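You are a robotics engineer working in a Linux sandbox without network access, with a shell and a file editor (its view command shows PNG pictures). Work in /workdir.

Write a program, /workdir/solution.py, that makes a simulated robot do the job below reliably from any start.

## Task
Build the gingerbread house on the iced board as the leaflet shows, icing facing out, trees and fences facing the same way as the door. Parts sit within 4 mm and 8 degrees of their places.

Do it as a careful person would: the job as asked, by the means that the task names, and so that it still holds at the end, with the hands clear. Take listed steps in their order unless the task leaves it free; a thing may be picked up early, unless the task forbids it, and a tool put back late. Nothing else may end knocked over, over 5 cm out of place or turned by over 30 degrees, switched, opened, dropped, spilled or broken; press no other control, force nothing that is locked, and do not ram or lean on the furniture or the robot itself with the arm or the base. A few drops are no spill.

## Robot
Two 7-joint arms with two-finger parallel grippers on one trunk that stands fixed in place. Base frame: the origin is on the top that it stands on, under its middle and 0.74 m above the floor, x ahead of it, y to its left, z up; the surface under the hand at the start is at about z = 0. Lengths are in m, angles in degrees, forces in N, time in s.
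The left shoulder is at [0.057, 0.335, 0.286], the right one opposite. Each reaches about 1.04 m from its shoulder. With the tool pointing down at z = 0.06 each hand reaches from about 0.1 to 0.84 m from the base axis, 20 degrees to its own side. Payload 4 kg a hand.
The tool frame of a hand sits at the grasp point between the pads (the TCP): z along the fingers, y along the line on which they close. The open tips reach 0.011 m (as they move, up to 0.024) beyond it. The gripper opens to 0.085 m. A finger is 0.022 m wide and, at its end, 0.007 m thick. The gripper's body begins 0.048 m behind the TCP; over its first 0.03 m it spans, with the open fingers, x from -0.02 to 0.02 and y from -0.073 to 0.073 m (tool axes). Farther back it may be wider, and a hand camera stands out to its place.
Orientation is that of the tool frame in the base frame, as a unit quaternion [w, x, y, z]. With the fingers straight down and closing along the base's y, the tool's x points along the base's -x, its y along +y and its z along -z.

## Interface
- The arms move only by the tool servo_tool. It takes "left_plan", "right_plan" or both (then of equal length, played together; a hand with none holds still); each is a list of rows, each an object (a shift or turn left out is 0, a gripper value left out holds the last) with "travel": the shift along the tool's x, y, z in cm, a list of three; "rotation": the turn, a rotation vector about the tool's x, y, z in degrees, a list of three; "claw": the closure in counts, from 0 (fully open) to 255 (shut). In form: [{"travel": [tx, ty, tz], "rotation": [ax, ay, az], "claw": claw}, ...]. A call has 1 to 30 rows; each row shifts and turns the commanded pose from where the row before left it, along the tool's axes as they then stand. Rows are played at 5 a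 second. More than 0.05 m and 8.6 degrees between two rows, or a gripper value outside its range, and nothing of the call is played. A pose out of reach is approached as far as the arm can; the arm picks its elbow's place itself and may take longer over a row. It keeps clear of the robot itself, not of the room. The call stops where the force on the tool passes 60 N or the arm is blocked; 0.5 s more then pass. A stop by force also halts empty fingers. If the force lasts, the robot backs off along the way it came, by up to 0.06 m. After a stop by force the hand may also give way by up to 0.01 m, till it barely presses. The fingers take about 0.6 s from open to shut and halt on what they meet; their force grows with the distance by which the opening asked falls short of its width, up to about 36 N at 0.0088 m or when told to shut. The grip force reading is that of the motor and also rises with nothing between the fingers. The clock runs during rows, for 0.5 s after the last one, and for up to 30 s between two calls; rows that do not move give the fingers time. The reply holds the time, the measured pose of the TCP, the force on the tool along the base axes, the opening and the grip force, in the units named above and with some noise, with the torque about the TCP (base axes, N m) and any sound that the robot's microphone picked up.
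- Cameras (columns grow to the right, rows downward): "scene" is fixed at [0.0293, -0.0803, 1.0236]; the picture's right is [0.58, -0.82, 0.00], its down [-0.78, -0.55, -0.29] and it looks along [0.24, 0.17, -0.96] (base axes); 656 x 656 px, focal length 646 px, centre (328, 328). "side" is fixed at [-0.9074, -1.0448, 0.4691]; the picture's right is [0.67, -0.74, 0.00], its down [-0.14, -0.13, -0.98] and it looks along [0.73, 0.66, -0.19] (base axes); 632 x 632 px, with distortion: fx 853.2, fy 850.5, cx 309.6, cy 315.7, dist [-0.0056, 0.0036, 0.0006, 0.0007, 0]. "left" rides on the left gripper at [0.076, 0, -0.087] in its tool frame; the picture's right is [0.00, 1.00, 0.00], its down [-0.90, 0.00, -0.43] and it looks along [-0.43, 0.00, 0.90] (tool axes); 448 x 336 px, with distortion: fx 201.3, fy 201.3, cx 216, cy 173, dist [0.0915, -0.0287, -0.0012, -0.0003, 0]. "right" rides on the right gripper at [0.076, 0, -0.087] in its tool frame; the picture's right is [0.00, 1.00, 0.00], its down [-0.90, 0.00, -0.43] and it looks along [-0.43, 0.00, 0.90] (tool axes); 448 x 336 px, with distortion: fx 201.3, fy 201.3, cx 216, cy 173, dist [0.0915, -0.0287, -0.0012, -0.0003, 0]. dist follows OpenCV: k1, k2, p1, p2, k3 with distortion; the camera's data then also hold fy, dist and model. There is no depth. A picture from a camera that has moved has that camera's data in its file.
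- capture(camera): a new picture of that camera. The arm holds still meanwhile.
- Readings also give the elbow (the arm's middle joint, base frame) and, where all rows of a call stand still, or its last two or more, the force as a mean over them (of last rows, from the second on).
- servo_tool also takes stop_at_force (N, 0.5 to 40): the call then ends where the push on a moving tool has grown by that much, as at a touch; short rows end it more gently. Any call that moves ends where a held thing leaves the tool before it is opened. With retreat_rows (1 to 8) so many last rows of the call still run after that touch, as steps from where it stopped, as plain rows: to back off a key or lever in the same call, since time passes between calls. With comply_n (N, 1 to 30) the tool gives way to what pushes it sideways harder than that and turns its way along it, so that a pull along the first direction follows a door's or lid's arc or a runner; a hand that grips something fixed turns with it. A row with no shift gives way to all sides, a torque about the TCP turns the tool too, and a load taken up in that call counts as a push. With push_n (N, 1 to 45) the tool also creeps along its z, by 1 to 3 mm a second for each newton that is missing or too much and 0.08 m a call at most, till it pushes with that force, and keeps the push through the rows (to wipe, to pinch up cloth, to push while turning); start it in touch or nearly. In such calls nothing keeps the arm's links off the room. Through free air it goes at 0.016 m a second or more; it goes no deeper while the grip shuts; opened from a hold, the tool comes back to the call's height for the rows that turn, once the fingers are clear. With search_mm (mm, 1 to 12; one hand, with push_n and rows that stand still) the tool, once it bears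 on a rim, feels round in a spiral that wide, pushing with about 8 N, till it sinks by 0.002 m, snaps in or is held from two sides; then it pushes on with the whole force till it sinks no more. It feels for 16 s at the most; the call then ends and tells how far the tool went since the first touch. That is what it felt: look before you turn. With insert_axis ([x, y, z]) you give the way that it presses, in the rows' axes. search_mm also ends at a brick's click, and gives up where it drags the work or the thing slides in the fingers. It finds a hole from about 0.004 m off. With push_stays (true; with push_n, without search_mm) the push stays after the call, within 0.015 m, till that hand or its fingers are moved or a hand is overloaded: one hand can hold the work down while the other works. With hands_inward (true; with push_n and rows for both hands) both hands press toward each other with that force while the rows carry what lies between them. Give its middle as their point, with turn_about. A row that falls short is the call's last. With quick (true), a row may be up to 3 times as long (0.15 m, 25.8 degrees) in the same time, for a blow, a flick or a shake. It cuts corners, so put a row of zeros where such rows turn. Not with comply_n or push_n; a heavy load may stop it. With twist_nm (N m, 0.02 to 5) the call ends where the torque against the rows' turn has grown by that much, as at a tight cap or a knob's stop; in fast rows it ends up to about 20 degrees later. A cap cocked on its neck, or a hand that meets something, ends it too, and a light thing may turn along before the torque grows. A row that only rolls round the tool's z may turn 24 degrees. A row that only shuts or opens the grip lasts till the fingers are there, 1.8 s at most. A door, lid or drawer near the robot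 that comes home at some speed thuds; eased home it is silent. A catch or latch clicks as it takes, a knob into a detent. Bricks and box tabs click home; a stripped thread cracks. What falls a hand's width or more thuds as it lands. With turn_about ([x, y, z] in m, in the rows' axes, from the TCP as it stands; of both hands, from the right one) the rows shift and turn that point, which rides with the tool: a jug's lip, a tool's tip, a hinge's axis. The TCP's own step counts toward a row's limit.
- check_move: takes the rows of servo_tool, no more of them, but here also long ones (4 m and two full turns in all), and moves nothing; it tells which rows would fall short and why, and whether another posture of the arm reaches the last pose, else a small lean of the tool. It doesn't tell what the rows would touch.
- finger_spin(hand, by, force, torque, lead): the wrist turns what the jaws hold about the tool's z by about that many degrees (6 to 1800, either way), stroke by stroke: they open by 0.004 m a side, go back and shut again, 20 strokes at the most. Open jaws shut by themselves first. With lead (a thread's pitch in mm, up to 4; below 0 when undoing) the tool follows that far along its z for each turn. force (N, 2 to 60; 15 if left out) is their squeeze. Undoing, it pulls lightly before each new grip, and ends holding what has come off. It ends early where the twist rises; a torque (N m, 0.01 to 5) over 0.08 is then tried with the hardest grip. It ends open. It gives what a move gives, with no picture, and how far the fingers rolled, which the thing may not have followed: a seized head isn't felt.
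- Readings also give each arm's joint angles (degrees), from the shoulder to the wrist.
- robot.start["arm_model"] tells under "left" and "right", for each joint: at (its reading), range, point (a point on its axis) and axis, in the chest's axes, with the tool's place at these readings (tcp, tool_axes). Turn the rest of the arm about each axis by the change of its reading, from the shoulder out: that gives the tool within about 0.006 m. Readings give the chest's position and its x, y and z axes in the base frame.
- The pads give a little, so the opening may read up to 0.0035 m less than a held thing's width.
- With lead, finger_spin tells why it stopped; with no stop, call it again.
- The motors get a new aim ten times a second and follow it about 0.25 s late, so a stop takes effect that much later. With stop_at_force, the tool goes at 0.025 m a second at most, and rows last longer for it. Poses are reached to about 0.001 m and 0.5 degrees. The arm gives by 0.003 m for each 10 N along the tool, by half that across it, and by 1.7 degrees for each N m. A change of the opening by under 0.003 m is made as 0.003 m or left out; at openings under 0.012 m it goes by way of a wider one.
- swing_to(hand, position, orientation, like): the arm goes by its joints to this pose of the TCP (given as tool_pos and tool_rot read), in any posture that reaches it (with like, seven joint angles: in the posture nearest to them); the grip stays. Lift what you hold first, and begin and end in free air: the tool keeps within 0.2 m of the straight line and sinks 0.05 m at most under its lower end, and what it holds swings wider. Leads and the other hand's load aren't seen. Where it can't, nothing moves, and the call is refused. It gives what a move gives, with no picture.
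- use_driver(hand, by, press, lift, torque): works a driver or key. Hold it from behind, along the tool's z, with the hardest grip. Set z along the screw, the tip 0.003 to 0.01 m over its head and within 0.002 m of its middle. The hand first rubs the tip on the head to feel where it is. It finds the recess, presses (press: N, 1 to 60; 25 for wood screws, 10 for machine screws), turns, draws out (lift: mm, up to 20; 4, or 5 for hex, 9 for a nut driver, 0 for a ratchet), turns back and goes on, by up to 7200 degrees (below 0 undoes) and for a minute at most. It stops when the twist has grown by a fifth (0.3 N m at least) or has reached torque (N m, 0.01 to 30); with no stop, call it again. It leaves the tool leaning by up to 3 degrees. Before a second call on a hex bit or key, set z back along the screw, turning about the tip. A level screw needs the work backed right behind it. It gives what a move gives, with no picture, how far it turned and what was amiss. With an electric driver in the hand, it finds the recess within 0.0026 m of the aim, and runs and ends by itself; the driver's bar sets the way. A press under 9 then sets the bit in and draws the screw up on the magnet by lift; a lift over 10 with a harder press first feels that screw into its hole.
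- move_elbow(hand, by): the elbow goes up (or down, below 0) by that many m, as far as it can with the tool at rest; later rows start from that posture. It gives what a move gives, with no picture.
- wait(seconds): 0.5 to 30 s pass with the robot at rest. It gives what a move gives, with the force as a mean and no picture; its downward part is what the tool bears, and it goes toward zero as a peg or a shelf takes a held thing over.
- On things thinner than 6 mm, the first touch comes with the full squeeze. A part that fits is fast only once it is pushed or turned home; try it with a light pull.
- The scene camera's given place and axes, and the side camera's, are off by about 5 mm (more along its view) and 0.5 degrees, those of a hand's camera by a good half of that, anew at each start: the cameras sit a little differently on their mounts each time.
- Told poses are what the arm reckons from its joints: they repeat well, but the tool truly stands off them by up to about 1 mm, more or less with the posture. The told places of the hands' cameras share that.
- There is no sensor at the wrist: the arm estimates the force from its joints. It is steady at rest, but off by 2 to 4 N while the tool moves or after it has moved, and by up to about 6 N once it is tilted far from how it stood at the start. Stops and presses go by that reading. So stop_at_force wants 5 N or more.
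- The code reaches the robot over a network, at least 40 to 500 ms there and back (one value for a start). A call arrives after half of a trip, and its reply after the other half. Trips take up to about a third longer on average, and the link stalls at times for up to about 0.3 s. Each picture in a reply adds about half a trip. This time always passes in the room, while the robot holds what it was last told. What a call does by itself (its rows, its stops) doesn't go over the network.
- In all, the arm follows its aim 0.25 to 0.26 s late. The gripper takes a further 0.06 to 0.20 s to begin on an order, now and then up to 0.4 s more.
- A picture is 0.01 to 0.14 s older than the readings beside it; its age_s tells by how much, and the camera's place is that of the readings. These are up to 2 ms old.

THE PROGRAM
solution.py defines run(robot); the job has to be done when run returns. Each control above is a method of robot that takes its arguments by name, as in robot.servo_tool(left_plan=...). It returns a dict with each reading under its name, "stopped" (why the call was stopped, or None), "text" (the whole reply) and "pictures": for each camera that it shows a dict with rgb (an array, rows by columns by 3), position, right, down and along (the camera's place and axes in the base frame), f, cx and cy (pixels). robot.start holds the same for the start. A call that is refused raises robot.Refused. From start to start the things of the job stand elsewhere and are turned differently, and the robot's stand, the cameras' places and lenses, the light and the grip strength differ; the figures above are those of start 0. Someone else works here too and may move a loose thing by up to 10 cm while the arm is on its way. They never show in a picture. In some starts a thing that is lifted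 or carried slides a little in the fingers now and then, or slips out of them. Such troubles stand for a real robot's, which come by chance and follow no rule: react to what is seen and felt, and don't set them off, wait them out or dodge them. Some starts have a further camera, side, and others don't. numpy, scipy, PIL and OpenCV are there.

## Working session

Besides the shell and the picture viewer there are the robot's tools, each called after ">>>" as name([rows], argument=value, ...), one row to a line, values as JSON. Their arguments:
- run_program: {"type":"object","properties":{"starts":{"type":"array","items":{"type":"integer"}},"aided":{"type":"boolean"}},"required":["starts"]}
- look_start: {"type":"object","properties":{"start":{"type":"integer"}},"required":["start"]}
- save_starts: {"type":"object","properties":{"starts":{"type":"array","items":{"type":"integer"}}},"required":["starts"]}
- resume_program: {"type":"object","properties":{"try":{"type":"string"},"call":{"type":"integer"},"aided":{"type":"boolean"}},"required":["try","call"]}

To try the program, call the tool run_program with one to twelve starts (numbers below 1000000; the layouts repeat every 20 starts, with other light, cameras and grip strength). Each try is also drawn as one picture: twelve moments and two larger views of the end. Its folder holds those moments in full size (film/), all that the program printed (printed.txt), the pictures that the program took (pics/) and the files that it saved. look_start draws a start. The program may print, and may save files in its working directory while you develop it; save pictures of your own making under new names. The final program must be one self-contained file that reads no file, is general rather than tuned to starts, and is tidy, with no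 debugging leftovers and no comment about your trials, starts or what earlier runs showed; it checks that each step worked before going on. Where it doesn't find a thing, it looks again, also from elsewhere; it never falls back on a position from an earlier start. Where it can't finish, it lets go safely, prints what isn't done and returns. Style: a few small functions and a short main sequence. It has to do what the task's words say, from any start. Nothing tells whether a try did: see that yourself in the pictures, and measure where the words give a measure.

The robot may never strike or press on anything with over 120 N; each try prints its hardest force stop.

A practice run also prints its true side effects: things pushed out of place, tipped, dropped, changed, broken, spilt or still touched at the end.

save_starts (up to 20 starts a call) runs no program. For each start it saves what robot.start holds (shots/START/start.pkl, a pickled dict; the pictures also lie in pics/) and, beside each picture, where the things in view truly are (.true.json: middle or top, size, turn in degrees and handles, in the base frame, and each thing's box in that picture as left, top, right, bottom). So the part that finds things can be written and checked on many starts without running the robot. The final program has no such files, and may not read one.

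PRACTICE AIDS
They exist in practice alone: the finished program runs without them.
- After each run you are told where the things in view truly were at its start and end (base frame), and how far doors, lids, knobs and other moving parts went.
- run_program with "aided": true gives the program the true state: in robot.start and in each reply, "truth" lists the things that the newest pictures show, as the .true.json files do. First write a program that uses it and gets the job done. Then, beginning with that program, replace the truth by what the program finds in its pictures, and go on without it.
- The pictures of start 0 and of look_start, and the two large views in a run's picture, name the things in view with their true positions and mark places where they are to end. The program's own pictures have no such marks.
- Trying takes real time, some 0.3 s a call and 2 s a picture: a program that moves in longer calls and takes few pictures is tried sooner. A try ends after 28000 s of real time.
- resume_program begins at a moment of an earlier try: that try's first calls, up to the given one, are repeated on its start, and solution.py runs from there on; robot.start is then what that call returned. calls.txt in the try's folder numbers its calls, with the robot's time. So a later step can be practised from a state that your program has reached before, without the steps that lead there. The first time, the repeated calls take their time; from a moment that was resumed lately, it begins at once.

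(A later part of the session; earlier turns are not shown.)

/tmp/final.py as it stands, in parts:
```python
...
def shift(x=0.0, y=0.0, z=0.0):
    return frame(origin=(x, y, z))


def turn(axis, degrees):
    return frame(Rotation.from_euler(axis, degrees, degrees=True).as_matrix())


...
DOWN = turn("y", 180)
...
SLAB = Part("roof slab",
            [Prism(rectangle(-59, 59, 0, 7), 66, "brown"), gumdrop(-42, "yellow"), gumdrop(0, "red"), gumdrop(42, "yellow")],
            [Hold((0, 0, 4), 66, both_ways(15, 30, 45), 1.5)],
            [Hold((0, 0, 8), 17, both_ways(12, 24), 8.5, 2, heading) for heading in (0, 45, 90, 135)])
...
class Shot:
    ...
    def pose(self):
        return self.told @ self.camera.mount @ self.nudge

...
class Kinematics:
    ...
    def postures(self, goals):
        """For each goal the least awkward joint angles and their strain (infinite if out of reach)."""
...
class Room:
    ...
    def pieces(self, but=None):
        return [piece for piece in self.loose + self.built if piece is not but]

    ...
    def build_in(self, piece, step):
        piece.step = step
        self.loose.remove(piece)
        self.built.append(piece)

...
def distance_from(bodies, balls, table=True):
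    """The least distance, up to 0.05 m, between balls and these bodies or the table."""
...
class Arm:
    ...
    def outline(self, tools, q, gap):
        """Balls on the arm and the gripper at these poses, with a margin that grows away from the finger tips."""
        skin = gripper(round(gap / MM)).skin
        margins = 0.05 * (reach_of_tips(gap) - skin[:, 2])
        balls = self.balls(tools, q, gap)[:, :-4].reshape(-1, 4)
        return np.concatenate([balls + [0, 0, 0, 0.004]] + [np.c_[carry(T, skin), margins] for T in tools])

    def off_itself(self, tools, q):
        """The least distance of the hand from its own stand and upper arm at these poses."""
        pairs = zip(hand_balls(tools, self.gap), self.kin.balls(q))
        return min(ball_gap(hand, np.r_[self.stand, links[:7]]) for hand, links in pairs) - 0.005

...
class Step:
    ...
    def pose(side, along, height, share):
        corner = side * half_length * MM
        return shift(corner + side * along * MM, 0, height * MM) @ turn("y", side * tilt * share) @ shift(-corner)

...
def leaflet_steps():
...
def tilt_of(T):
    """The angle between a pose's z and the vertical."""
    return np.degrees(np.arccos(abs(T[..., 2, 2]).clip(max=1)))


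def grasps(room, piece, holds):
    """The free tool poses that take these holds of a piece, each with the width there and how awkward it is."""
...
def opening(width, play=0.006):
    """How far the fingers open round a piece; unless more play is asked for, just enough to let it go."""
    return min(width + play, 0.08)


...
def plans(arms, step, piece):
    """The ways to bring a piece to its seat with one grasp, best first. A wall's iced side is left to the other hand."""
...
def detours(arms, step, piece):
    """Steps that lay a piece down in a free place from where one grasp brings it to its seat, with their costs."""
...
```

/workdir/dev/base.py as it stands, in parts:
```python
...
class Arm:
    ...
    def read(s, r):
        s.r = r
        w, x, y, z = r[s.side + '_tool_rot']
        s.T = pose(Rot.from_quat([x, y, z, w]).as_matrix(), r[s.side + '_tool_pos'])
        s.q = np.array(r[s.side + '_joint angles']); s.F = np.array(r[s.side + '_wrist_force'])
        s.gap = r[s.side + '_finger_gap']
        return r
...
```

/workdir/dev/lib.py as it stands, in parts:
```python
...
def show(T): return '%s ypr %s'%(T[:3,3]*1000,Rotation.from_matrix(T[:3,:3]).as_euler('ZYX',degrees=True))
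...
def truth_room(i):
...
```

```bash
cd /workdir/dev; f=$(ls ../runs/058_start121/pics/*scene.png | tail -1); g=$(ls ../runs/058_start121/pics/*.png | tail -1); python - <<E
import cv2,numpy as np
a=cv2.imread('$f'); b=cv2.resize(cv2.imread('$g'),(875,656)); cv2.imwrite('/workdir/v/a.png',np.hstack([a,b]))
E
cat > t60.py <<'E'
exec(open('tl.py').read().split("if __name__")[0])
def slab_room(i,n):
    room,arms=truth_room(i); steps=leaflet_steps()
    for s in steps[:n]:
        p=[p for p in room.loose if p.shape is s.part][0]; p.pose=room.board.pose@s.seat; room.build_in(p,s)
    for a in arms:
        side=np.sign(a.kin.points[0,1]); g=shift(.2,.6*side,.26)@DOWN
        G=np.array([g@turn('z',k) for k in range(0,360,45)]); q,c=a.kin.postures(G); a.tool=a.aim=G[c.argmin()]; a.q=q[c.argmin()]
    return room,arms,steps
if __name__=='__main__':
    room,arms,steps=slab_room(1,4)
    sl=sorted([p for p in room.loose if p.shape is SLAB],key=lambda p:p.pose[1,3]); print([show(p.pose) for p in sl],show(room.board.pose))
    s=sl[0]; s.pose[:2,3]=.125,.008
    for G,w,c in grasps(room,s,SLAB.holds+SLAB.makeshifts):
        out=[]
        for arm in arms:
            q,st=arm.kin.postures(G[None])
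            if not np.isfinite(st[0]): out.append('unreach'); continue
            balls=arm.outline([G],q,opening(w,.016))
            out.append('%.0f/%.0f/%.0f/%.0f'%(1000*distance_from(room.pieces(s),balls,False),1000*distance_from([room.board],balls),1000*distance_from(room.fixed,balls,False),1000*arm.off_itself([G],q)))
        print('%.0f'%(w*1000),'tilt %.0f'%tilt_of(G),G[:3,2].round(2),G[:3,0].round(1),out)
    _w=work_out;_c=can_carry; stat={}
    def work_out(p,pc):
        r=_w(p,pc); stat[('w',r)]=stat.get(('w',r),0)+1; return r
    def can_carry(p,pc):
        r=_c(p,pc); stat[('c',r)]=stat.get(('c',r),0)+1; return r
    for st in steps[4:6]: print(st.name,[next(plans(arms,st,p),None) is not None for p in sl],stat)
    t=time.time(); print([c for c,_ in islice(detours(arms,steps[4],s),1)],stat,time.time()-t)
E
python t60.py | awk 'NR<=15 || NR%4==0 || NR>54'
```

```text
Still running in the background as job /tmp/bash_jobs.1000/9f22fc5f7cea (pid 8525).
```

View /workdir/v/a.png

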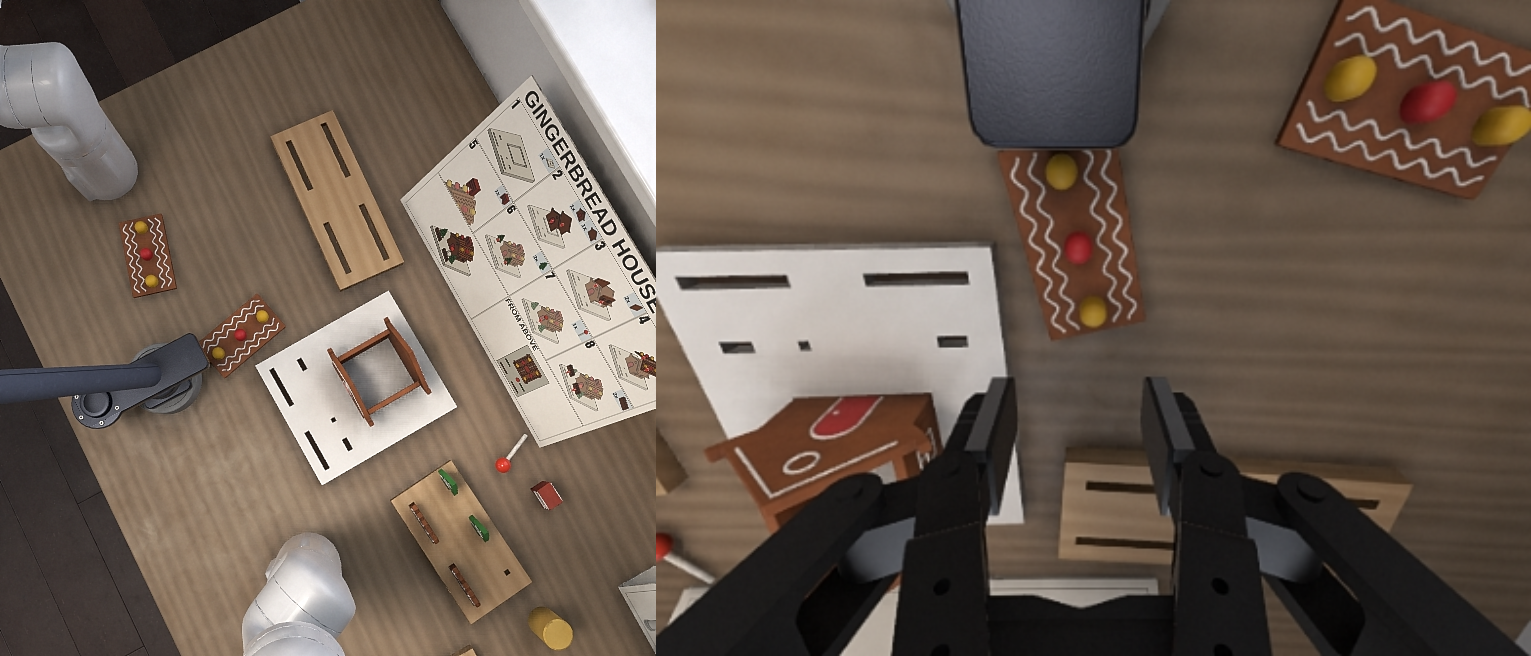

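```bash
cat /tmp/bash_jobs.1000/9f22fc5f7cea/stdout; cat /tmp/bash_jobs.1000/9f22fc5f7cea/stderr | tail -5; ls /tmp/bash_jobs.1000/9f22fc5f7cea/; cd /workdir/dev; cat t60.py; wc -l p*.py
```

```text
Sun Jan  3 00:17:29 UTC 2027
pid
stderr
stdout
waiter
exec(open('tl.py').read().split("if __name__")[0])
def slab_room(i,n):
    room,arms=truth_room(i); steps=leaflet_steps()
    for s in steps[:n]:
        p=[p for p in room.loose if p.shape is s.part][0]; p.pose=room.board.pose@s.seat; room.build_in(p,s)
    for a in arms:
        side=np.sign(a.kin.points[0,1]); g=shift(.2,.6*side,.26)@DOWN
        G=np.array([g@turn('z',k) for k in range(0,360,45)]); q,c=a.kin.postures(G); a.tool=a.aim=G[c.argmin()]; a.q=q[c.argmin()]
    return room,arms,steps
if __name__=='__main__':
    room,arms,steps=slab_room(1,4)
    sl=sorted([p for p in room.loose if p.shape is SLAB],key=lambda p:p.pose[1,3]); print([show(p.pose) for p in sl],show(room.board.pose))
    s=sl[0]; s.pose[:2,3]=.125,.008
    for G,w,c in grasps(room,s,SLAB.holds+SLAB.makeshifts):
        out=[]
        for arm in arms:
            q,st=arm.kin.postures(G[None])
            if not np.isfinite(st[0]): out.append('unreach'); continue
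            balls=arm.outline([G],q,opening(w,.016))
            out.append('%.0f/%.0f/%.0f/%.0f'%(1000*distance_from(room.pieces(s),balls,False),1000*distance_from([room.board],balls),1000*distance_from(room.fixed,balls,False),1000*arm.off_itself([G],q)))
        print('%.0f'%(w*1000),'tilt %.0f'%tilt_of(G),G[:3,2].round(2),G[:3,0].round(1),out)
    _w=work_out;_c=can_carry; stat={}
    def work_out(p,pc):
        r=_w(p,pc); stat[('w',r)]=stat.get(('w',r),0)+1; return r
    def can_carry(p,pc):
        r=_c(p,pc); stat[('c',r)]=stat.get(('c',r),0)+1; return r
    for st in steps[4:6]: print(st.name,[next(plans(arms,st,p),None) is not None for p in sl],stat)
    t=time.time(); print([c for c,_ in islice(detours(arms,steps[4],s),1)],stat,time.time()-t)
   354 p1_geom.py
   351 p2_see.py
   437 p3_arm.py
   254 p4_site.py
   246 p5_plan.py
   315 p6_work.py
     8 pc.py
    16 pin.py
    14 plot.py
     8 pm.py
  2003 total
```

```bash
cd /workdir/dev; cat p1_geom.py
```

```text
"""Build the gingerbread house on the iced board.

The cameras are trued up against the board, and the pieces are found by laying their known outlines on the pictures.
Then, in the leaflet's order, one hand takes each piece with a light grip and sets it in its seat while the other
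hand's camera watches. Each piece is measured before and after it is let go, and the whole house once more at the end.
"""
from contextlib import contextmanager
from dataclasses import dataclass
from functools import lru_cache
from itertools import islice, product

import cv2
import numpy as np
from scipy.ndimage import map_coordinates
from scipy.spatial import cKDTree
from scipy.spatial.transform import Rotation

MM = 0.001
UP = np.array([0.0, 0.0, 1.0])
inv = np.linalg.inv
norm = np.linalg.norm


# ---------------------------------------------------------------- poses

def unit(v):
    return np.asarray(v, float) / (norm(v, axis=-1, keepdims=True) + 1e-12)


def frame(axes=np.eye(3), origin=(0, 0, 0)):
    T = np.eye(4)
    T[:3, :3], T[:3, 3] = axes, origin
    return T


def shift(x=0.0, y=0.0, z=0.0):
    return frame(origin=(x, y, z))


def turn(axis, degrees):
    return frame(Rotation.from_euler(axis, degrees, degrees=True).as_matrix())


def motion(twist):
    """The pose that a shift and a rotation vector stand for."""
    return frame(Rotation.from_rotvec(twist[3:]).as_matrix(), twist[:3])


def twist_of(T):
    return np.r_[T[:3, 3], Rotation.from_matrix(T[:3, :3]).as_rotvec()]


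def adjoint(T):
    R = T[:3, :3]
    return np.block([[R, np.cross(T[:3, 3], R.T).T], [np.zeros((3, 3)), R]])


def carry(T, points):
    return np.asarray(points) @ T[:3, :3].T + T[:3, 3]


def apart(A, B):
    """Distance (m) and angle (degrees) between two poses."""
    d = twist_of(inv(A) @ B)
    return norm(d[:3]), np.degrees(norm(d[3:]))


def spread(mm, degrees):
    """Six standard deviations of a pose."""
    return np.r_[np.broadcast_to(mm, 3) * MM, np.radians(np.broadcast_to(degrees, 3))]


DOWN = turn("y", 180)
LYING = turn("x", 90)


# ---------------------------------------------------------------- shapes

def rectangle(x0, x1, z0, z1):
    return [(x0, z0), (x1, z0), (x1, z1), (x0, z1)]


def circle(radius, x=0, z=0):
    angles = np.radians(np.arange(0, 360, 30))
    return np.c_[x + radius * np.cos(angles), z + radius * np.sin(angles)]


def mirrored(right_half):
    return right_half + [(-x, z) for x, z in right_half[::-1] if x]


class Prism:
    """An outline (x, z in mm, anticlockwise) drawn out along y, with rounded edges."""

    def __init__(self, outline, thickness, colour=None, radius=0.6, place=np.eye(4)):
        self.colour, self.radius, self.place = colour, radius * MM, place
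        outline = np.array(outline, float) * MM
        along = unit(np.roll(outline, -1, 0) - outline)
        self.normals = np.c_[along[:, 1], -along[:, 0]]
        before = np.roll(self.normals, 1, 0)
        mitre = (self.normals + before) / (1 + (self.normals * before).sum(1, keepdims=True))
        self.core = outline - self.radius * mitre
        self.half = thickness * MM / 2 - self.radius
        self.corners = carry(place, [[(x, y, z) for x, z in outline] for y in np.array([-0.5, 0.5]) * thickness * MM])

    def edges(self, step):
        """Rows of point, direction and the two normals that meet there, along all convex edges."""
        rows, y = [], np.array([0.0, 1.0, 0.0])
        core, normals = np.insert(self.core, 1, 0, 1), np.insert(self.normals, 1, 0, 1)
        for i, (a, b) in enumerate(zip(core, np.roll(core, -1, 0))):
            lines = [(a + s * self.half * y, b + s * self.half * y, normals[i], s * y) for s in (-1, 1)]
            if np.cross(normals[i], normals[i - 1])[1] > 0:
                lines.append((a - self.half * y, a + self.half * y, normals[i - 1], normals[i]))
            for p, q, first, second in lines:
                n = int(np.ceil(norm(q - p) / step))
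                rows += [(p + (q - p) * (k + 0.5) / n, unit(q - p), first, second) for k in range(n)]
        rows = np.array(rows) @ self.place[:3, :3].T
        rows[:, 0] += self.place[:3, 3]
        return rows

    def distance(self, points):
        """Signed distance of points from the surface."""
        p = carry(inv(self.place), points)
        side = np.roll(self.core, -1, 0) - self.core
        w = p[:, None, ::2] - self.core
        t = np.clip((w * side).sum(2) / (side * side).sum(1), 0, 1)
        across = norm(w - t[..., None] * side, axis=2).min(1)
        spans = (w[..., 1] >= 0) != (w[..., 1] >= side[:, 1])
        left = (side[:, 0] * w[..., 1] > side[:, 1] * w[..., 0]) == (side[:, 1] > 0)
        across[(spans & left).sum(1) % 2 == 1] *= -1
        d = np.c_[across, abs(p[:, 1]) - self.half]
        return norm(d.clip(0), axis=1) + d.max(1).clip(max=0) - self.radius


class Shape:
    def __init__(self, *prisms, step=2.5):
        self.prisms = prisms
        edges = [p.edges(step * MM) for p in prisms]
        self.edges = np.concatenate(edges)
        self.radii = np.concatenate([[p.radius] * len(e) for p, e in zip(prisms, edges)])
        self.colours = np.concatenate([[p.colour] * len(e) for p, e in zip(prisms, edges)])
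        self.outward = unit(self.edges[:, 2] + self.edges[:, 3])
        self.skin = self.edges[:, 0] + self.radii[:, None] * self.outward
        self.low, self.high = self.skin.min(0), self.skin.max(0)
        self.middle, self.colour = (self.low + self.high) / 2, prisms[0].colour

    def distance(self, points):
        return np.min([p.distance(points) for p in self.prisms], axis=0)

    def filling(self, step, depth=0.0):
        """A grid of points that lie at least this deep inside."""
        counts = np.round((self.high - self.low) / step).clip(1).astype(int)
        grid = self.low + (np.indices(counts).reshape(3, -1).T + 0.5) / counts * (self.high - self.low)
        return grid[self.distance(grid) < -depth]

    def probes(self, count=70):
        """Pairs of points just inside and just outside, and the colour inside."""
        pick = np.random.default_rng(0).permutation(len(self.skin))[:count]
        skin, out = self.skin[pick], self.outward[pick]
        return skin - 3.5 * MM * out, skin + 6 * MM * out, self.colours[pick]

    def rim(self, eye):
        """The outline as seen from eye: points, outward normals and colours."""
        point, along, first, second = self.edges.transpose(1, 0, 2)
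        sight = unit(point - eye)
        on = ((first * sight).sum(1) > 0) != ((second * sight).sum(1) > 0)
        out = unit(np.cross(sight, along))
        out *= np.sign((out * (first + second)).sum(1))[:, None]
        return (point + self.radii[:, None] * out)[on], out[on], along[on], self.colours[on]


class Sheet(Shape):
    """A white thing that is known by the edges in one of its faces: rows of point, outward normal and direction."""

    def __init__(self, prism, marks, margin):
        super().__init__(prism, step=20)
        self.marks, self.margin = np.array(marks).transpose(1, 0, 2), margin * MM

    def rim(self, eye):
        return (*self.marks, np.full(self.marks.shape[1], "white"))

    def probes(self, count=110):
        points, out, _ = self.marks[:, np.random.default_rng(0).permutation(self.marks.shape[1])[:count]]
        return points - self.margin * out, points + self.margin * out, np.full(len(points), "white")


def border(x, y, width, depth, sign, step=4):
    """Marks round a rectangle (mm) that is white inside (sign 1) or outside (sign -1)."""
    rows = []
    for out in np.array([(1, 0, 0), (-1, 0, 0), (0, 1, 0), (0, -1, 0)]):
        along = out[[1, 0, 2]]
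        reach, length = abs(out) @ (width, depth, 0) / 2, abs(along) @ (width, depth, 0) / 2
        for t in np.linspace(2 - length, length - 2, int(2 * length / step) + 1):
            rows.append((((x, y, 0) + out * reach + along * t) * MM, out * sign, along))
    return rows


def iced_board():
    """The origin is the middle of its top, and the fences stand at -y."""
    cuts = [(0, 35, 90.6, 97.6), (26, -52, 6.5, 6.5), (-66, -52, 19, 7.6), (66, -52, 19, 7.6),
            (-52, -94, 61, 7.6), (52, -94, 61, 7.6)]
    marks = border(0, 0, 196, 224, 1) + border(0, 35, 75.4, 82.4, 1) + [m for cut in cuts for m in border(*cut, -1)]
    return Sheet(Prism(rectangle(-98, 98, -18, 0), 224, "white"), marks, 4.2)


def leaflet():
    """The origin is the middle of its lower edge, and it leans toward +x."""
    lean = turn("y", -60.5)[:3, :3]
    marks = [np.array(m) @ lean.T for m in border(152, 0, 304, 420, 1, 8) if m[0][0] < 0.2]
    return Sheet(Prism([(0, 0), (193, 0), (150, 265)], 420, "white"), marks, 8)


class Hold:
    """An upright tool pose at a place for the pads, the width there, and the tool's leans about its closing axis.

    The finger tips stay above floor. Lengths are given in mm, and the place is that on the piece posed as in rest.
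    """

    def __init__(self, place, width, leans, floor=-1000, cost=0.0, heading=0, rest=np.eye(4)):
        self.pose = inv(rest) @ shift(*np.array(place) * MM) @ turn("z", heading) @ DOWN
        self.width, self.leans, self.floor, self.cost = width * MM, leans, floor * MM, cost


def both_ways(*leans):
    return tuple(sorted({0, *leans, *(-lean for lean in leans)}))


class Part(Shape):
    """A kind of piece, with its origin under its middle and z up as it stands in the house.

    makeshifts: holds that only serve to lay it elsewhere; sunk: how deep (mm) it sits in the board; rest: how it
    stands or lies at first.
    """

    def __init__(self, name, prisms, holds, makeshifts=(), sunk=0, rest=np.eye(4)):
        super().__init__(*prisms)
        self.name, self.holds, self.makeshifts, self.rest = name, holds, list(makeshifts), rest
        self.sunk, self.flat = sunk * MM, len(prisms) == 1 and sunk > 0


class Plate(Part):
    """A flat biscuit that stands in a rack, with its icing toward -y."""

    def __init__(self, name, right_half, places, colour="brown"):
        holds = [Hold((x, 0, z), 7, both_ways(8, 16, 30), 15, 0.3 * rank) for rank, (x, z) in enumerate(places)]
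        super().__init__(name, [Prism(mirrored(right_half), 7, colour)], holds, sunk=12, rest=shift(z=6 * MM))


def gumdrop(x, colour):
    return Prism(np.r_[circle(9, x, 15)[:7], circle(9, x, 9)[6:], [(x + 9, 9)]], 18, colour, 8.6)


class Lollipop(Part):
    """A ball on a stick. The stick is as pale as the board, so its edges are known by any contrast."""
    ball = 57 * MM * UP

    def __init__(self):
        rest = shift(z=11 * MM) @ turn("y", 82) @ shift(z=-57 * MM)
        prisms = [Prism(circle(11, 0, 57), 22, "red", 10.5), Prism(circle(3), 47, "white", 0.3, shift(z=23.5 * MM) @ LYING)]
        ball = Hold((0, 0, 11), 22, both_ways(10, 22, 29, 37, 44, 52, 59, 66), rest=rest)
        stick = [Hold((-x, 0, 10 - x / 7), 6, both_ways(10, 20, 35), cost=x / 19, rest=rest) for x in (28, 39, 50)]
        ends = [Hold((-23, -lean / 10, 7), 68, [lean], cost=3, heading=90, rest=rest) for lean in both_ways(10, 20, 30)]
        askew = [Hold((0, 0, 11), 22, both_ways(15, 30, 45), cost=2, heading=heading, rest=rest) for heading in (25, -25)]
        super().__init__("lollipop", prisms, [ball], stick + askew + ends, 12, rest)

    def probes(self):
        ring = np.insert(circle(MM), 0, 0, 1)
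        stick, side = np.outer(np.linspace(4, 39, 8) * MM, UP), np.resize([(0, 9 * MM, 0), (0, -9 * MM, 0)], (8, 3))
        inside, outside = np.r_[self.ball + 6 * ring, stick], np.r_[self.ball + 17 * ring, stick + side]
        return inside, outside, np.repeat(["red", "white"], [len(ring), len(stick)])

    def rim(self, eye):
        centre = self.ball
        side = unit(np.cross(eye, UP))
        below = unit(np.cross(centre - eye, side))
        angles = np.radians(np.arange(40, 321, 14))[:, None]
        ball = np.cos(angles) * below * -np.sign(below[2]) + np.sin(angles) * side
        stick = [(z * MM * UP + 3 * MM * s * side, s * side, UP) for z in range(2, 44, 2) for s in (1, -1)]
        end = unit(np.cross(side, UP)) * np.sign(np.cross(side, UP) @ eye) * np.sign(eye[2])
        tip = [(2.2 * MM * unit(end + t * side), -UP, np.cross(UP, unit(end + t * side))) for t in (-0.5, 0, 0.5)]
        rows = np.r_[np.stack([centre + 11 * MM * ball, ball, np.cross(ball, unit(centre - eye))], 1), stick, tip]
        return (*rows.transpose(1, 0, 2), np.where(np.arange(len(rows)) < len(ball), "red", "any"))


class Wall(Plate):
    """Between the gables its outline is brown on brown, so the bars of its two windows count as edges too."""

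    def __init__(self):
        super().__init__("wall", [(41, 0), (41, 64)], [(0, 48)])
        x, z, steps = np.array([1.0, 0, 0]), UP, (-7, -5, -3, 3, 5, 7)
        self.bars = np.array([((np.array([middle, -3.8, 36]) + bar * across + step * along) * MM, across, along)
                              for middle in (-19.3, 19.3) for across, along, pitch in ((x, z, 10), (z, x, 11))
                              for bar in (-pitch, 0, pitch) for step in steps]).transpose(1, 0, 2)

    def rim(self, eye):
        outline = super().rim(eye)
        if unit(eye - self.middle)[1] > -0.55:
            return outline
        return [np.concatenate(pair) for pair in zip(outline, (*self.bars, np.full(self.bars.shape[1], "icing")))]


GABLE = Plate("gable", [(45, 0), (45, 46), (56.5, 56.5), (61.3, 62.2), (56.6, 66.2), (52, 61), (0, 104.7)], [(0, 82)])
WALL = Wall()
TREE = Plate("tree", [(9, 0), (9, 18), (21, 18), (14, 35), (16, 35), (9, 51), (11, 51), (0, 70)], [(0, 48), (0, 56)], "green")
FENCE = Plate("fence", [(30, 0), (30, 33), (24, 38), (18, 33), (12, 38), (6, 33), (0, 38)],
              [(0, 28), (0, 34), (-12, 34), (12, 34)])
SLAB = Part("roof slab",
            [Prism(rectangle(-59, 59, 0, 7), 66, "brown"), gumdrop(-42, "yellow"), gumdrop(0, "red"), gumdrop(42, "yellow")],
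            [Hold((0, 0, 4), 66, both_ways(15, 30, 45), 1.5)],
            [Hold((0, 0, 8), 17, both_ways(12, 24), 8.5, 2, heading) for heading in (0, 45, 90, 135)])
CHIMNEY = Part("chimney", [Prism([(0, 13), (16, 0), (16, 38), (-16, 38), (-16, 0)], 22, "red")],
               [Hold((0, 0, 27), 22, both_ways(15, 30, 45), 16), Hold((0, 0, 27), 32, both_ways(15, 30, 45), 16, 0.3, 90)])
LOLLIPOP = Lollipop()
BOARD = iced_board()
LEAFLET = leaflet()
WINDOW_WALL = Shape(Prism([(193, 0), (400, 0), (400, 1200), (150, 1200), (150, 280), (193, 280)], 3000), step=900)
UNSEEN = Shape(Prism([(-900, 0), (400, 0), (400, 280), (130, 280), (35, 115), (-900, 115)], 3000), step=900)
POST = Shape(Prism(circle(58), 70, place=shift(z=0.035) @ LYING),
             Prism([(-110, 60), (78, 60), (78, 112), (10, 112), (-120, 900), (-170, 900)], 52), step=900)


def reach_of_tips(gap):
    """How far the finger tips stand beyond the TCP at this opening."""
    return np.sqrt(0.05715 ** 2 - (gap / 2 - 0.0049) ** 2) - 0.0332


@lru_cache(None)
def gripper(gap_mm):
    """Fingers, links and palm in the tool frame."""
    y, z = gap_mm / 2, reach_of_tips(gap_mm * MM) / MM
    finger = [(y, z), (y, z - 38), (y - 1, z - 56), (y + 28, z - 60), (y + 26, z - 49), (y + 13, z - 40),
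              (y + 12, z - 7), (y + 7, z)]
    inner = [(y, z - 42), (5, -78), (21, -78), (y + 16, z - 42)]
    outer = [(y + 20, z - 52), (min(y + 28, 52), -96), (63, -100), (66, -84), (y + 32, z - 51)]
    prisms = [Prism(rectangle(-44, 44, -150, -70), 70, place=turn("z", 90))]
    for side in (90, -90):
        prisms += [Prism(outline, width, place=turn("z", side)) for outline, width in ((finger, 22), (inner, 39), (outer, 28))]
    shape = Shape(*prisms, step=7)
    shape.skin = np.r_[shape.skin, shape.filling(0.013)]
    shape.skin = shape.skin[shape.skin[:, 2] > -0.105]
    return shape


@dataclass(eq=False)
class Body:
    """share: how much of its outline the pictures showed when it was found; step: the one that set it in the house."""
    shape: Shape
    pose: np.ndarray
    share: float = 0.7
    step: object = None

    @property
    def middle(self):
        return carry(self.pose, self.shape.middle)
```

```bash
cd /workdir/dev; cat p5_plan.py
```

```text
# ---------------------------------------------------------------- the leaflet, and how to carry out a step of it

@dataclass(eq=False)
class Way:
    """A piece's poses from its seat: down to just over it, and then into the mouth of its slot."""
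    approach: list
    dip: list

    def turned(self, T):
        """The same way for a piece that is turned by T in its seat."""
        return Way(*[list(inv(T) @ np.array(poses) @ T) for poses in (self.approach, self.dip)])


@dataclass(eq=False)
class Step:
    """A piece's seat on the board, the ways that lead there, and the turns that leave it alike."""
    name: str
    part: Part
    seat: np.ndarray
    ways: list
    turns: tuple = (0,)
    door: bool = False
    aside: bool = False


def up(mm, heading=0):
    return shift(z=mm * MM) @ turn("z", heading)


def corner_first(half_length, tilt):
    """Ways that dip one corner into the slot and slide it to the end, so that the other corner must fit."""
    def pose(side, along, height, share):
        corner = side * half_length * MM
        return shift(corner + side * along * MM, 0, height * MM) @ turn("y", side * tilt * share) @ shift(-corner)

    return [Way([pose(s, -2.2, 38, 1), pose(s, -2.2, 17, 1)],
                [pose(s, -2.2, 14, 1), pose(s, -2.2, 9.3, 1), pose(s, 1.2, 9.3, 1), pose(s, 1.8, 6.5, 0), up(6)])
            for s in (1, -1)]


def leaflet_steps():
    def slot(x, y, heading=0):
        return shift(x * MM, y * MM, -12 * MM) @ turn("z", heading)

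    def roof(side):
        return slot(0, 35, 90 - 90 * side) @ shift(52 * MM, 0, 61 * MM) @ turn("y", 40) @ shift(x=-34.2 * MM) @ turn("z", 90)

    between_gables = [Way([up(85, a), up(40, a), up(40), up(18)], [up(14), up(8)]) for a in (25, -25)]
    uphill = shift(y=3 * MM)
    down_to_hooks = [Way([uphill @ up(30), uphill @ up(12)], [uphill @ up(4), uphill @ up(1.5), up(1.5)])]
    sides = (("left", -1), ("right", 1))
    return [Step("door gable", GABLE, slot(0, -10), corner_first(45, 3.5), door=True),
            Step("window gable", GABLE, slot(0, 80, 180), corner_first(45, 3.5)),
            *[Step(f"{name} wall", WALL, slot(41.5 * s, 35, 90 * s), between_gables) for name, s in sides],
            *[Step(f"{name} roof slab", SLAB, roof(s), down_to_hooks, (0, 180)) for name, s in sides],
            Step("chimney", CHIMNEY, slot(0, 35) @ up(103), [Way([up(35), up(10)], [up(5), up(3)])], (0, 180)),
            *[Step(f"{name} tree", TREE, slot(66 * s, -52), corner_first(9, 13)) for name, s in sides],
            Step("lollipop", LOLLIPOP, slot(26, -52), [Way([up(40), up(18)], [up(14), up(8)])], tuple(range(0, 360, 15))),
            *[Step(f"{name} fence", FENCE, slot(52 * s, -94), corner_first(30, 5)) for name, s in sides]]


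@dataclass(eq=False)
class Plan:
    """held: the piece in the tool frame; seat and way as in a step; above: the shift by which the piece is lifted;
    q_pick, q_seat and q_entry: joint angles over the piece, at its seat and over its seat; gap: the opening to take it."""
    cost: float
    arm: Arm
    held: np.ndarray
    width: float
    seat: np.ndarray
    way: Way
    q_pick: np.ndarray
    q_seat: np.ndarray
    q_entry: np.ndarray = None
    above: np.ndarray = None
    gap: float = None


def tilt_of(T):
    """The angle between a pose's z and the vertical."""
    return np.degrees(np.arccos(abs(T[..., 2, 2]).clip(max=1)))


def grasps(room, piece, holds):
    """The free tool poses that take these holds of a piece, each with the width there and how awkward it is."""
    ground = 0.018 if carry(piece.pose, piece.shape.skin)[:, 2].min() > 0.009 else 0.0
    for grip in holds:
        reach, skin = reach_of_tips(grip.width), gripper(round(opening(grip.width) / MM)).skin
        tips = [(a, b * grip.width / 2, reach) for a in (-0.011, 0.011) for b in (-1, 1)]
        for flip, lean in product((0, 180), grip.leans):
            G = grip.pose @ turn("y", lean) @ turn("z", flip) @ shift(z=0.011 - reach)
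            G = piece.pose @ shift(z=max(0, grip.floor - carry(G, tips)[:, 2].min())) @ G
            G = shift(z=max(0, ground + 1.5 * MM - carry(G, tips)[:, 2].min())) @ G
            failed = sum(norm((G - bump)[:3, 3]) < 0.015 and abs(G[:3, 1] @ bump[:3, 1]) > 0.9 for bump in room.bumps)
            if G[2, 2] < -0.45 and distance_from(room.pieces(piece), np.insert(carry(G, skin), 3, 0, 1), False) > 0:
                yield G, grip.width, grip.cost + (tilt_of(G) / 28) ** 2 + 4 * failed


def opening(width, play=0.006):
    """How far the fingers open round a piece; unless more play is asked for, just enough to let it go."""
    return min(width + play, 0.08)


def tightness(arm, poses, q, gap, piece):
    """The cost of how near the arm comes to other things at these poses: infinite if it would touch them."""
    room, balls = arm.room, arm.outline(poses, q, gap)
    free = min(distance_from(room.fixed + room.pieces(piece), balls, False), arm.off_itself(poses, q),
               arm.off_other(poses, q, True) - 0.01)
    if min(free, distance_from([room.board], balls)) < 0.4 * MM:
        return np.inf
    return 3 * ramp(free, 0.015, 0) + min(6.0, ramp(room.off_clutter(balls), 0.01, 0).sum() / 40)


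def lift_for(room, piece, grasp, width):
    """The shift that lifts a piece free: straight up or, from under something, back along the fingers; or None."""
    skin = carry(piece.pose, piece.shape.skin)
    lowest = carry(grasp, gripper(round(opening(width, 0.016) / MM)).skin)[:, 2].min()
    height = max(skin[:, 2].max() + 0.018 - lowest, 0.035)
    for way in [UP] if piece.shape.flat else [UP, grasp[:3, 2] / grasp[2, 2]]:
        if distance_from(room.fixed, np.insert(skin[::5] + height * way, 3, 0.004, 1)) > 0:
            return shift(*height * way)
    return None


def work_out(plan, piece):
    """Complete a plan by the moves at both ends, and add to its cost; tells whether they can be made."""
    arm, room = plan.arm, plan.arm.room
    grasp = piece.pose @ inv(plan.held)
    plan.above = lift_for(room, piece, grasp, plan.width)
    if plan.above is None:
        return False
    pick = np.array([grasp, *between(grasp, plan.above @ grasp, 6)])
    place = room.board.pose @ plan.seat @ np.array([np.eye(4), plan.way.dip[1], *plan.way.approach[::-1]]) @ inv(plan.held)
    q_pick, q_place = arm.follow(plan.q_pick, pick), arm.follow(plan.q_seat, place)
    if q_pick is None or q_place is None:
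        return False
    plan.q_pick, plan.q_entry = q_pick[-1], q_place[-1]
    plan.cost += tightness(arm, place, q_place, opening(plan.width), piece)
    for play, penalty in ((0.016, 0), (0.007, 5)) if plan.cost < np.inf else ():
        plan.gap = opening(plan.width, play)
        cost = tightness(arm, pick, q_pick, plan.gap, piece)
        if cost < np.inf:
            plan.cost += cost + penalty
            return True
    return False


def can_carry(plan, piece):
    arm, room = plan.arm, plan.arm.room
    start = plan.above @ piece.pose @ inv(plan.held)
    entry = room.board.pose @ plan.seat @ plan.way.approach[0] @ inv(plan.held)
    with room.without(piece), arm.supposing(plan.width):
        return arm.route(start, plan.q_pick, entry, plan.q_entry, Body(piece.shape, plan.held), alone=True) is not None


def plans(arms, step, piece):
    """The ways to bring a piece to its seat with one grasp, best first. A wall's iced side is left to the other hand."""
    board, rough, done = arms[0].room.board.pose, [], []
    found = list(grasps(arms[0].room, piece, piece.shape.holds + piece.shape.makeshifts * step.aside))
    if not found:
        return
    tools, widths, awkward = map(np.array, zip(*found))
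    held = inv(tools) @ piece.pose
    for arm in arms:
        q_pick, pick_cost = arm.kin.postures(tools)
        options = [(i, step.seat @ turn("z", a)) for i in np.flatnonzero(np.isfinite(pick_cost)) for a in step.turns]
        options = [(i, seat) for i, seat in options if (seat @ inv(held[i]))[2, 2] < -0.25]
        if options:
            seated = np.array([board @ seat @ inv(held[i]) for i, seat in options])
            for (i, seat), tilt, q, cost in zip(options, tilt_of(seated), *arm.kin.postures(seated)):
                cost += pick_cost[i] + awkward[i] + (tilt / 45) ** 2 + abs(q - q_pick[i]).max() / 150
                cost += 1.5 * (piece.shape is WALL and (board @ seat)[1, 1] * arm.stand[0, 1] < 0)
                ways = [way.turned(inv(step.seat) @ seat) for way in step.ways]
                rough += [Plan(cost, arm, held[i], widths[i], seat, way, q_pick[i], q) for way in ways]
    rough = sorted((plan for plan in rough if plan.cost < 20), key=lambda plan: plan.cost)
    while rough or done:
        best = min(done, key=lambda plan: plan.cost, default=None)
        if rough and (best is None or rough[0].cost < best.cost):
            plan = rough.pop(0)
            if work_out(plan, piece):
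                done.append(plan)
        else:
            done.remove(best)
            if can_carry(best, piece):
                yield best


def facing(arm, target, across):
    """Postures from which an arm's camera sees a point, those first that are near and look along a direction."""
    q, lenses = arm.kin.repertoire
    sight = target - lenses[:, :3, 3]
    x, y, z = np.einsum("nij,ni->jn", lenses[:, :3, :3], sight)
    distance = norm(sight, axis=1)
    keep = np.flatnonzero((abs(x) < 0.65 * z) & (abs(y + 0.2 * z) < 0.32 * z) & (abs(distance - 0.27) < 0.11))
    keep = keep[np.argsort(distance[keep] / (0.3 + abs(unit(sight[keep]) @ across)) + 0.01 * arm.kin.strain(q[keep]))]
    return lenses[keep] @ inv(LENS), q[keep]


def lookouts(plan, load):
    """Poses and joint angles from which the other hand sees the load's place when poised and its height when seated.

    Those come first that leave the least doubt.
    """
    worker, watcher, room, part = plan.arm, plan.arm.other, plan.arm.room, load.shape
    poses = [room.board.pose @ plan.seat @ T for T in (plan.way.approach[0], plan.way.approach[-1], np.eye(4))]
    tools = np.array(poses) @ inv(load.pose)
    tools = np.r_[tools, [tools[2] @ shift(z=-0.04)]]
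    bulk = worker.balls(tools, worker.kin.solve(tools, [plan.q_entry] * 4)[0], plan.width)
    keep_off = np.concatenate([*bulk, worker.stand, load_balls(tools[:3], load)])
    hands = [Body(gripper(round(plan.width / MM)), tool) for tool in tools]
    known = [prior_for(part, play_in_hand(load)) + insight(worker.imagine(tools[i], [hands[i]]), part, poses[i], room)
             for i in (1, 2)]

    def doubt(tool):
        shots = [watcher.imagine(tool, [hands[i], Body(gripper(85), tool)], bulk[i, 9:-4]) for i in (1, 2)]
        total = [before + insight(shot, part, T, room) for before, shot, T in zip(known, shots, poses[1:])]
        first, last = np.sqrt(np.diagonal(inv(total), axis1=1, axis2=2))
        return norm(first * [1, 1, 1, 0.03, 0.03, 0]) + norm(last * [0, 0, 1, 0, 0.015, 0])

    def is_free(tool, q):
        balls = watcher.balls([tool], q[None], OPEN)[0, 1:]
        return ball_gap(balls, keep_off) > 0.012 and room.clearance(balls) > 0.015 and watcher.off_itself([tool], q[None]) > 0.015

    free = (found for found in zip(*facing(watcher, carry(poses[1], part.middle), tools[1][:3, 1])) if is_free(*found))
    return sorted(islice(free, 60), key=lambda found: doubt(found[0]))


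def detours(arms, step, piece):
    """Steps that lay a piece down in a free place from where one grasp brings it to its seat, with their costs."""
    room, part = arms[0].room, piece.shape
    spots = [np.array([[x, y, 0.02, 0.03]]) for x in np.arange(0.14, 0.5, 0.05) for y in np.arange(-0.35, 0.36, 0.05)]
    with room.without(piece):
        spots = [s[0, :3] for s in spots if min(distance_from(room.bodies(), s, False), room.off_clutter(s)[0]) > 0.04]
    rest = np.eye(4) if part.flat else part.rest
    rise = [inv(rest) @ up(mm) @ rest for mm in (40, 10, 5)]
    for spot in sorted(spots, key=lambda spot: norm(spot - piece.middle))[:24:2]:
        for heading in range(0, 360, 60):
            pose = shift(*spot[:2]) @ turn("z", heading) @ shift(*-carry(rest, part.middle) * [1, 1, 0]) @ rest
            aside = Step(f"{step.name} laid aside", part, inv(room.board.pose) @ pose, [Way(rise[:1], rise[1:])], aside=True)
            first = next(plans(arms, aside, piece), None)
            with room.without(piece):
                second = first and next(plans(arms, step, Body(part, pose)), None)
            if second:
                yield first.cost + second.cost, aside
```

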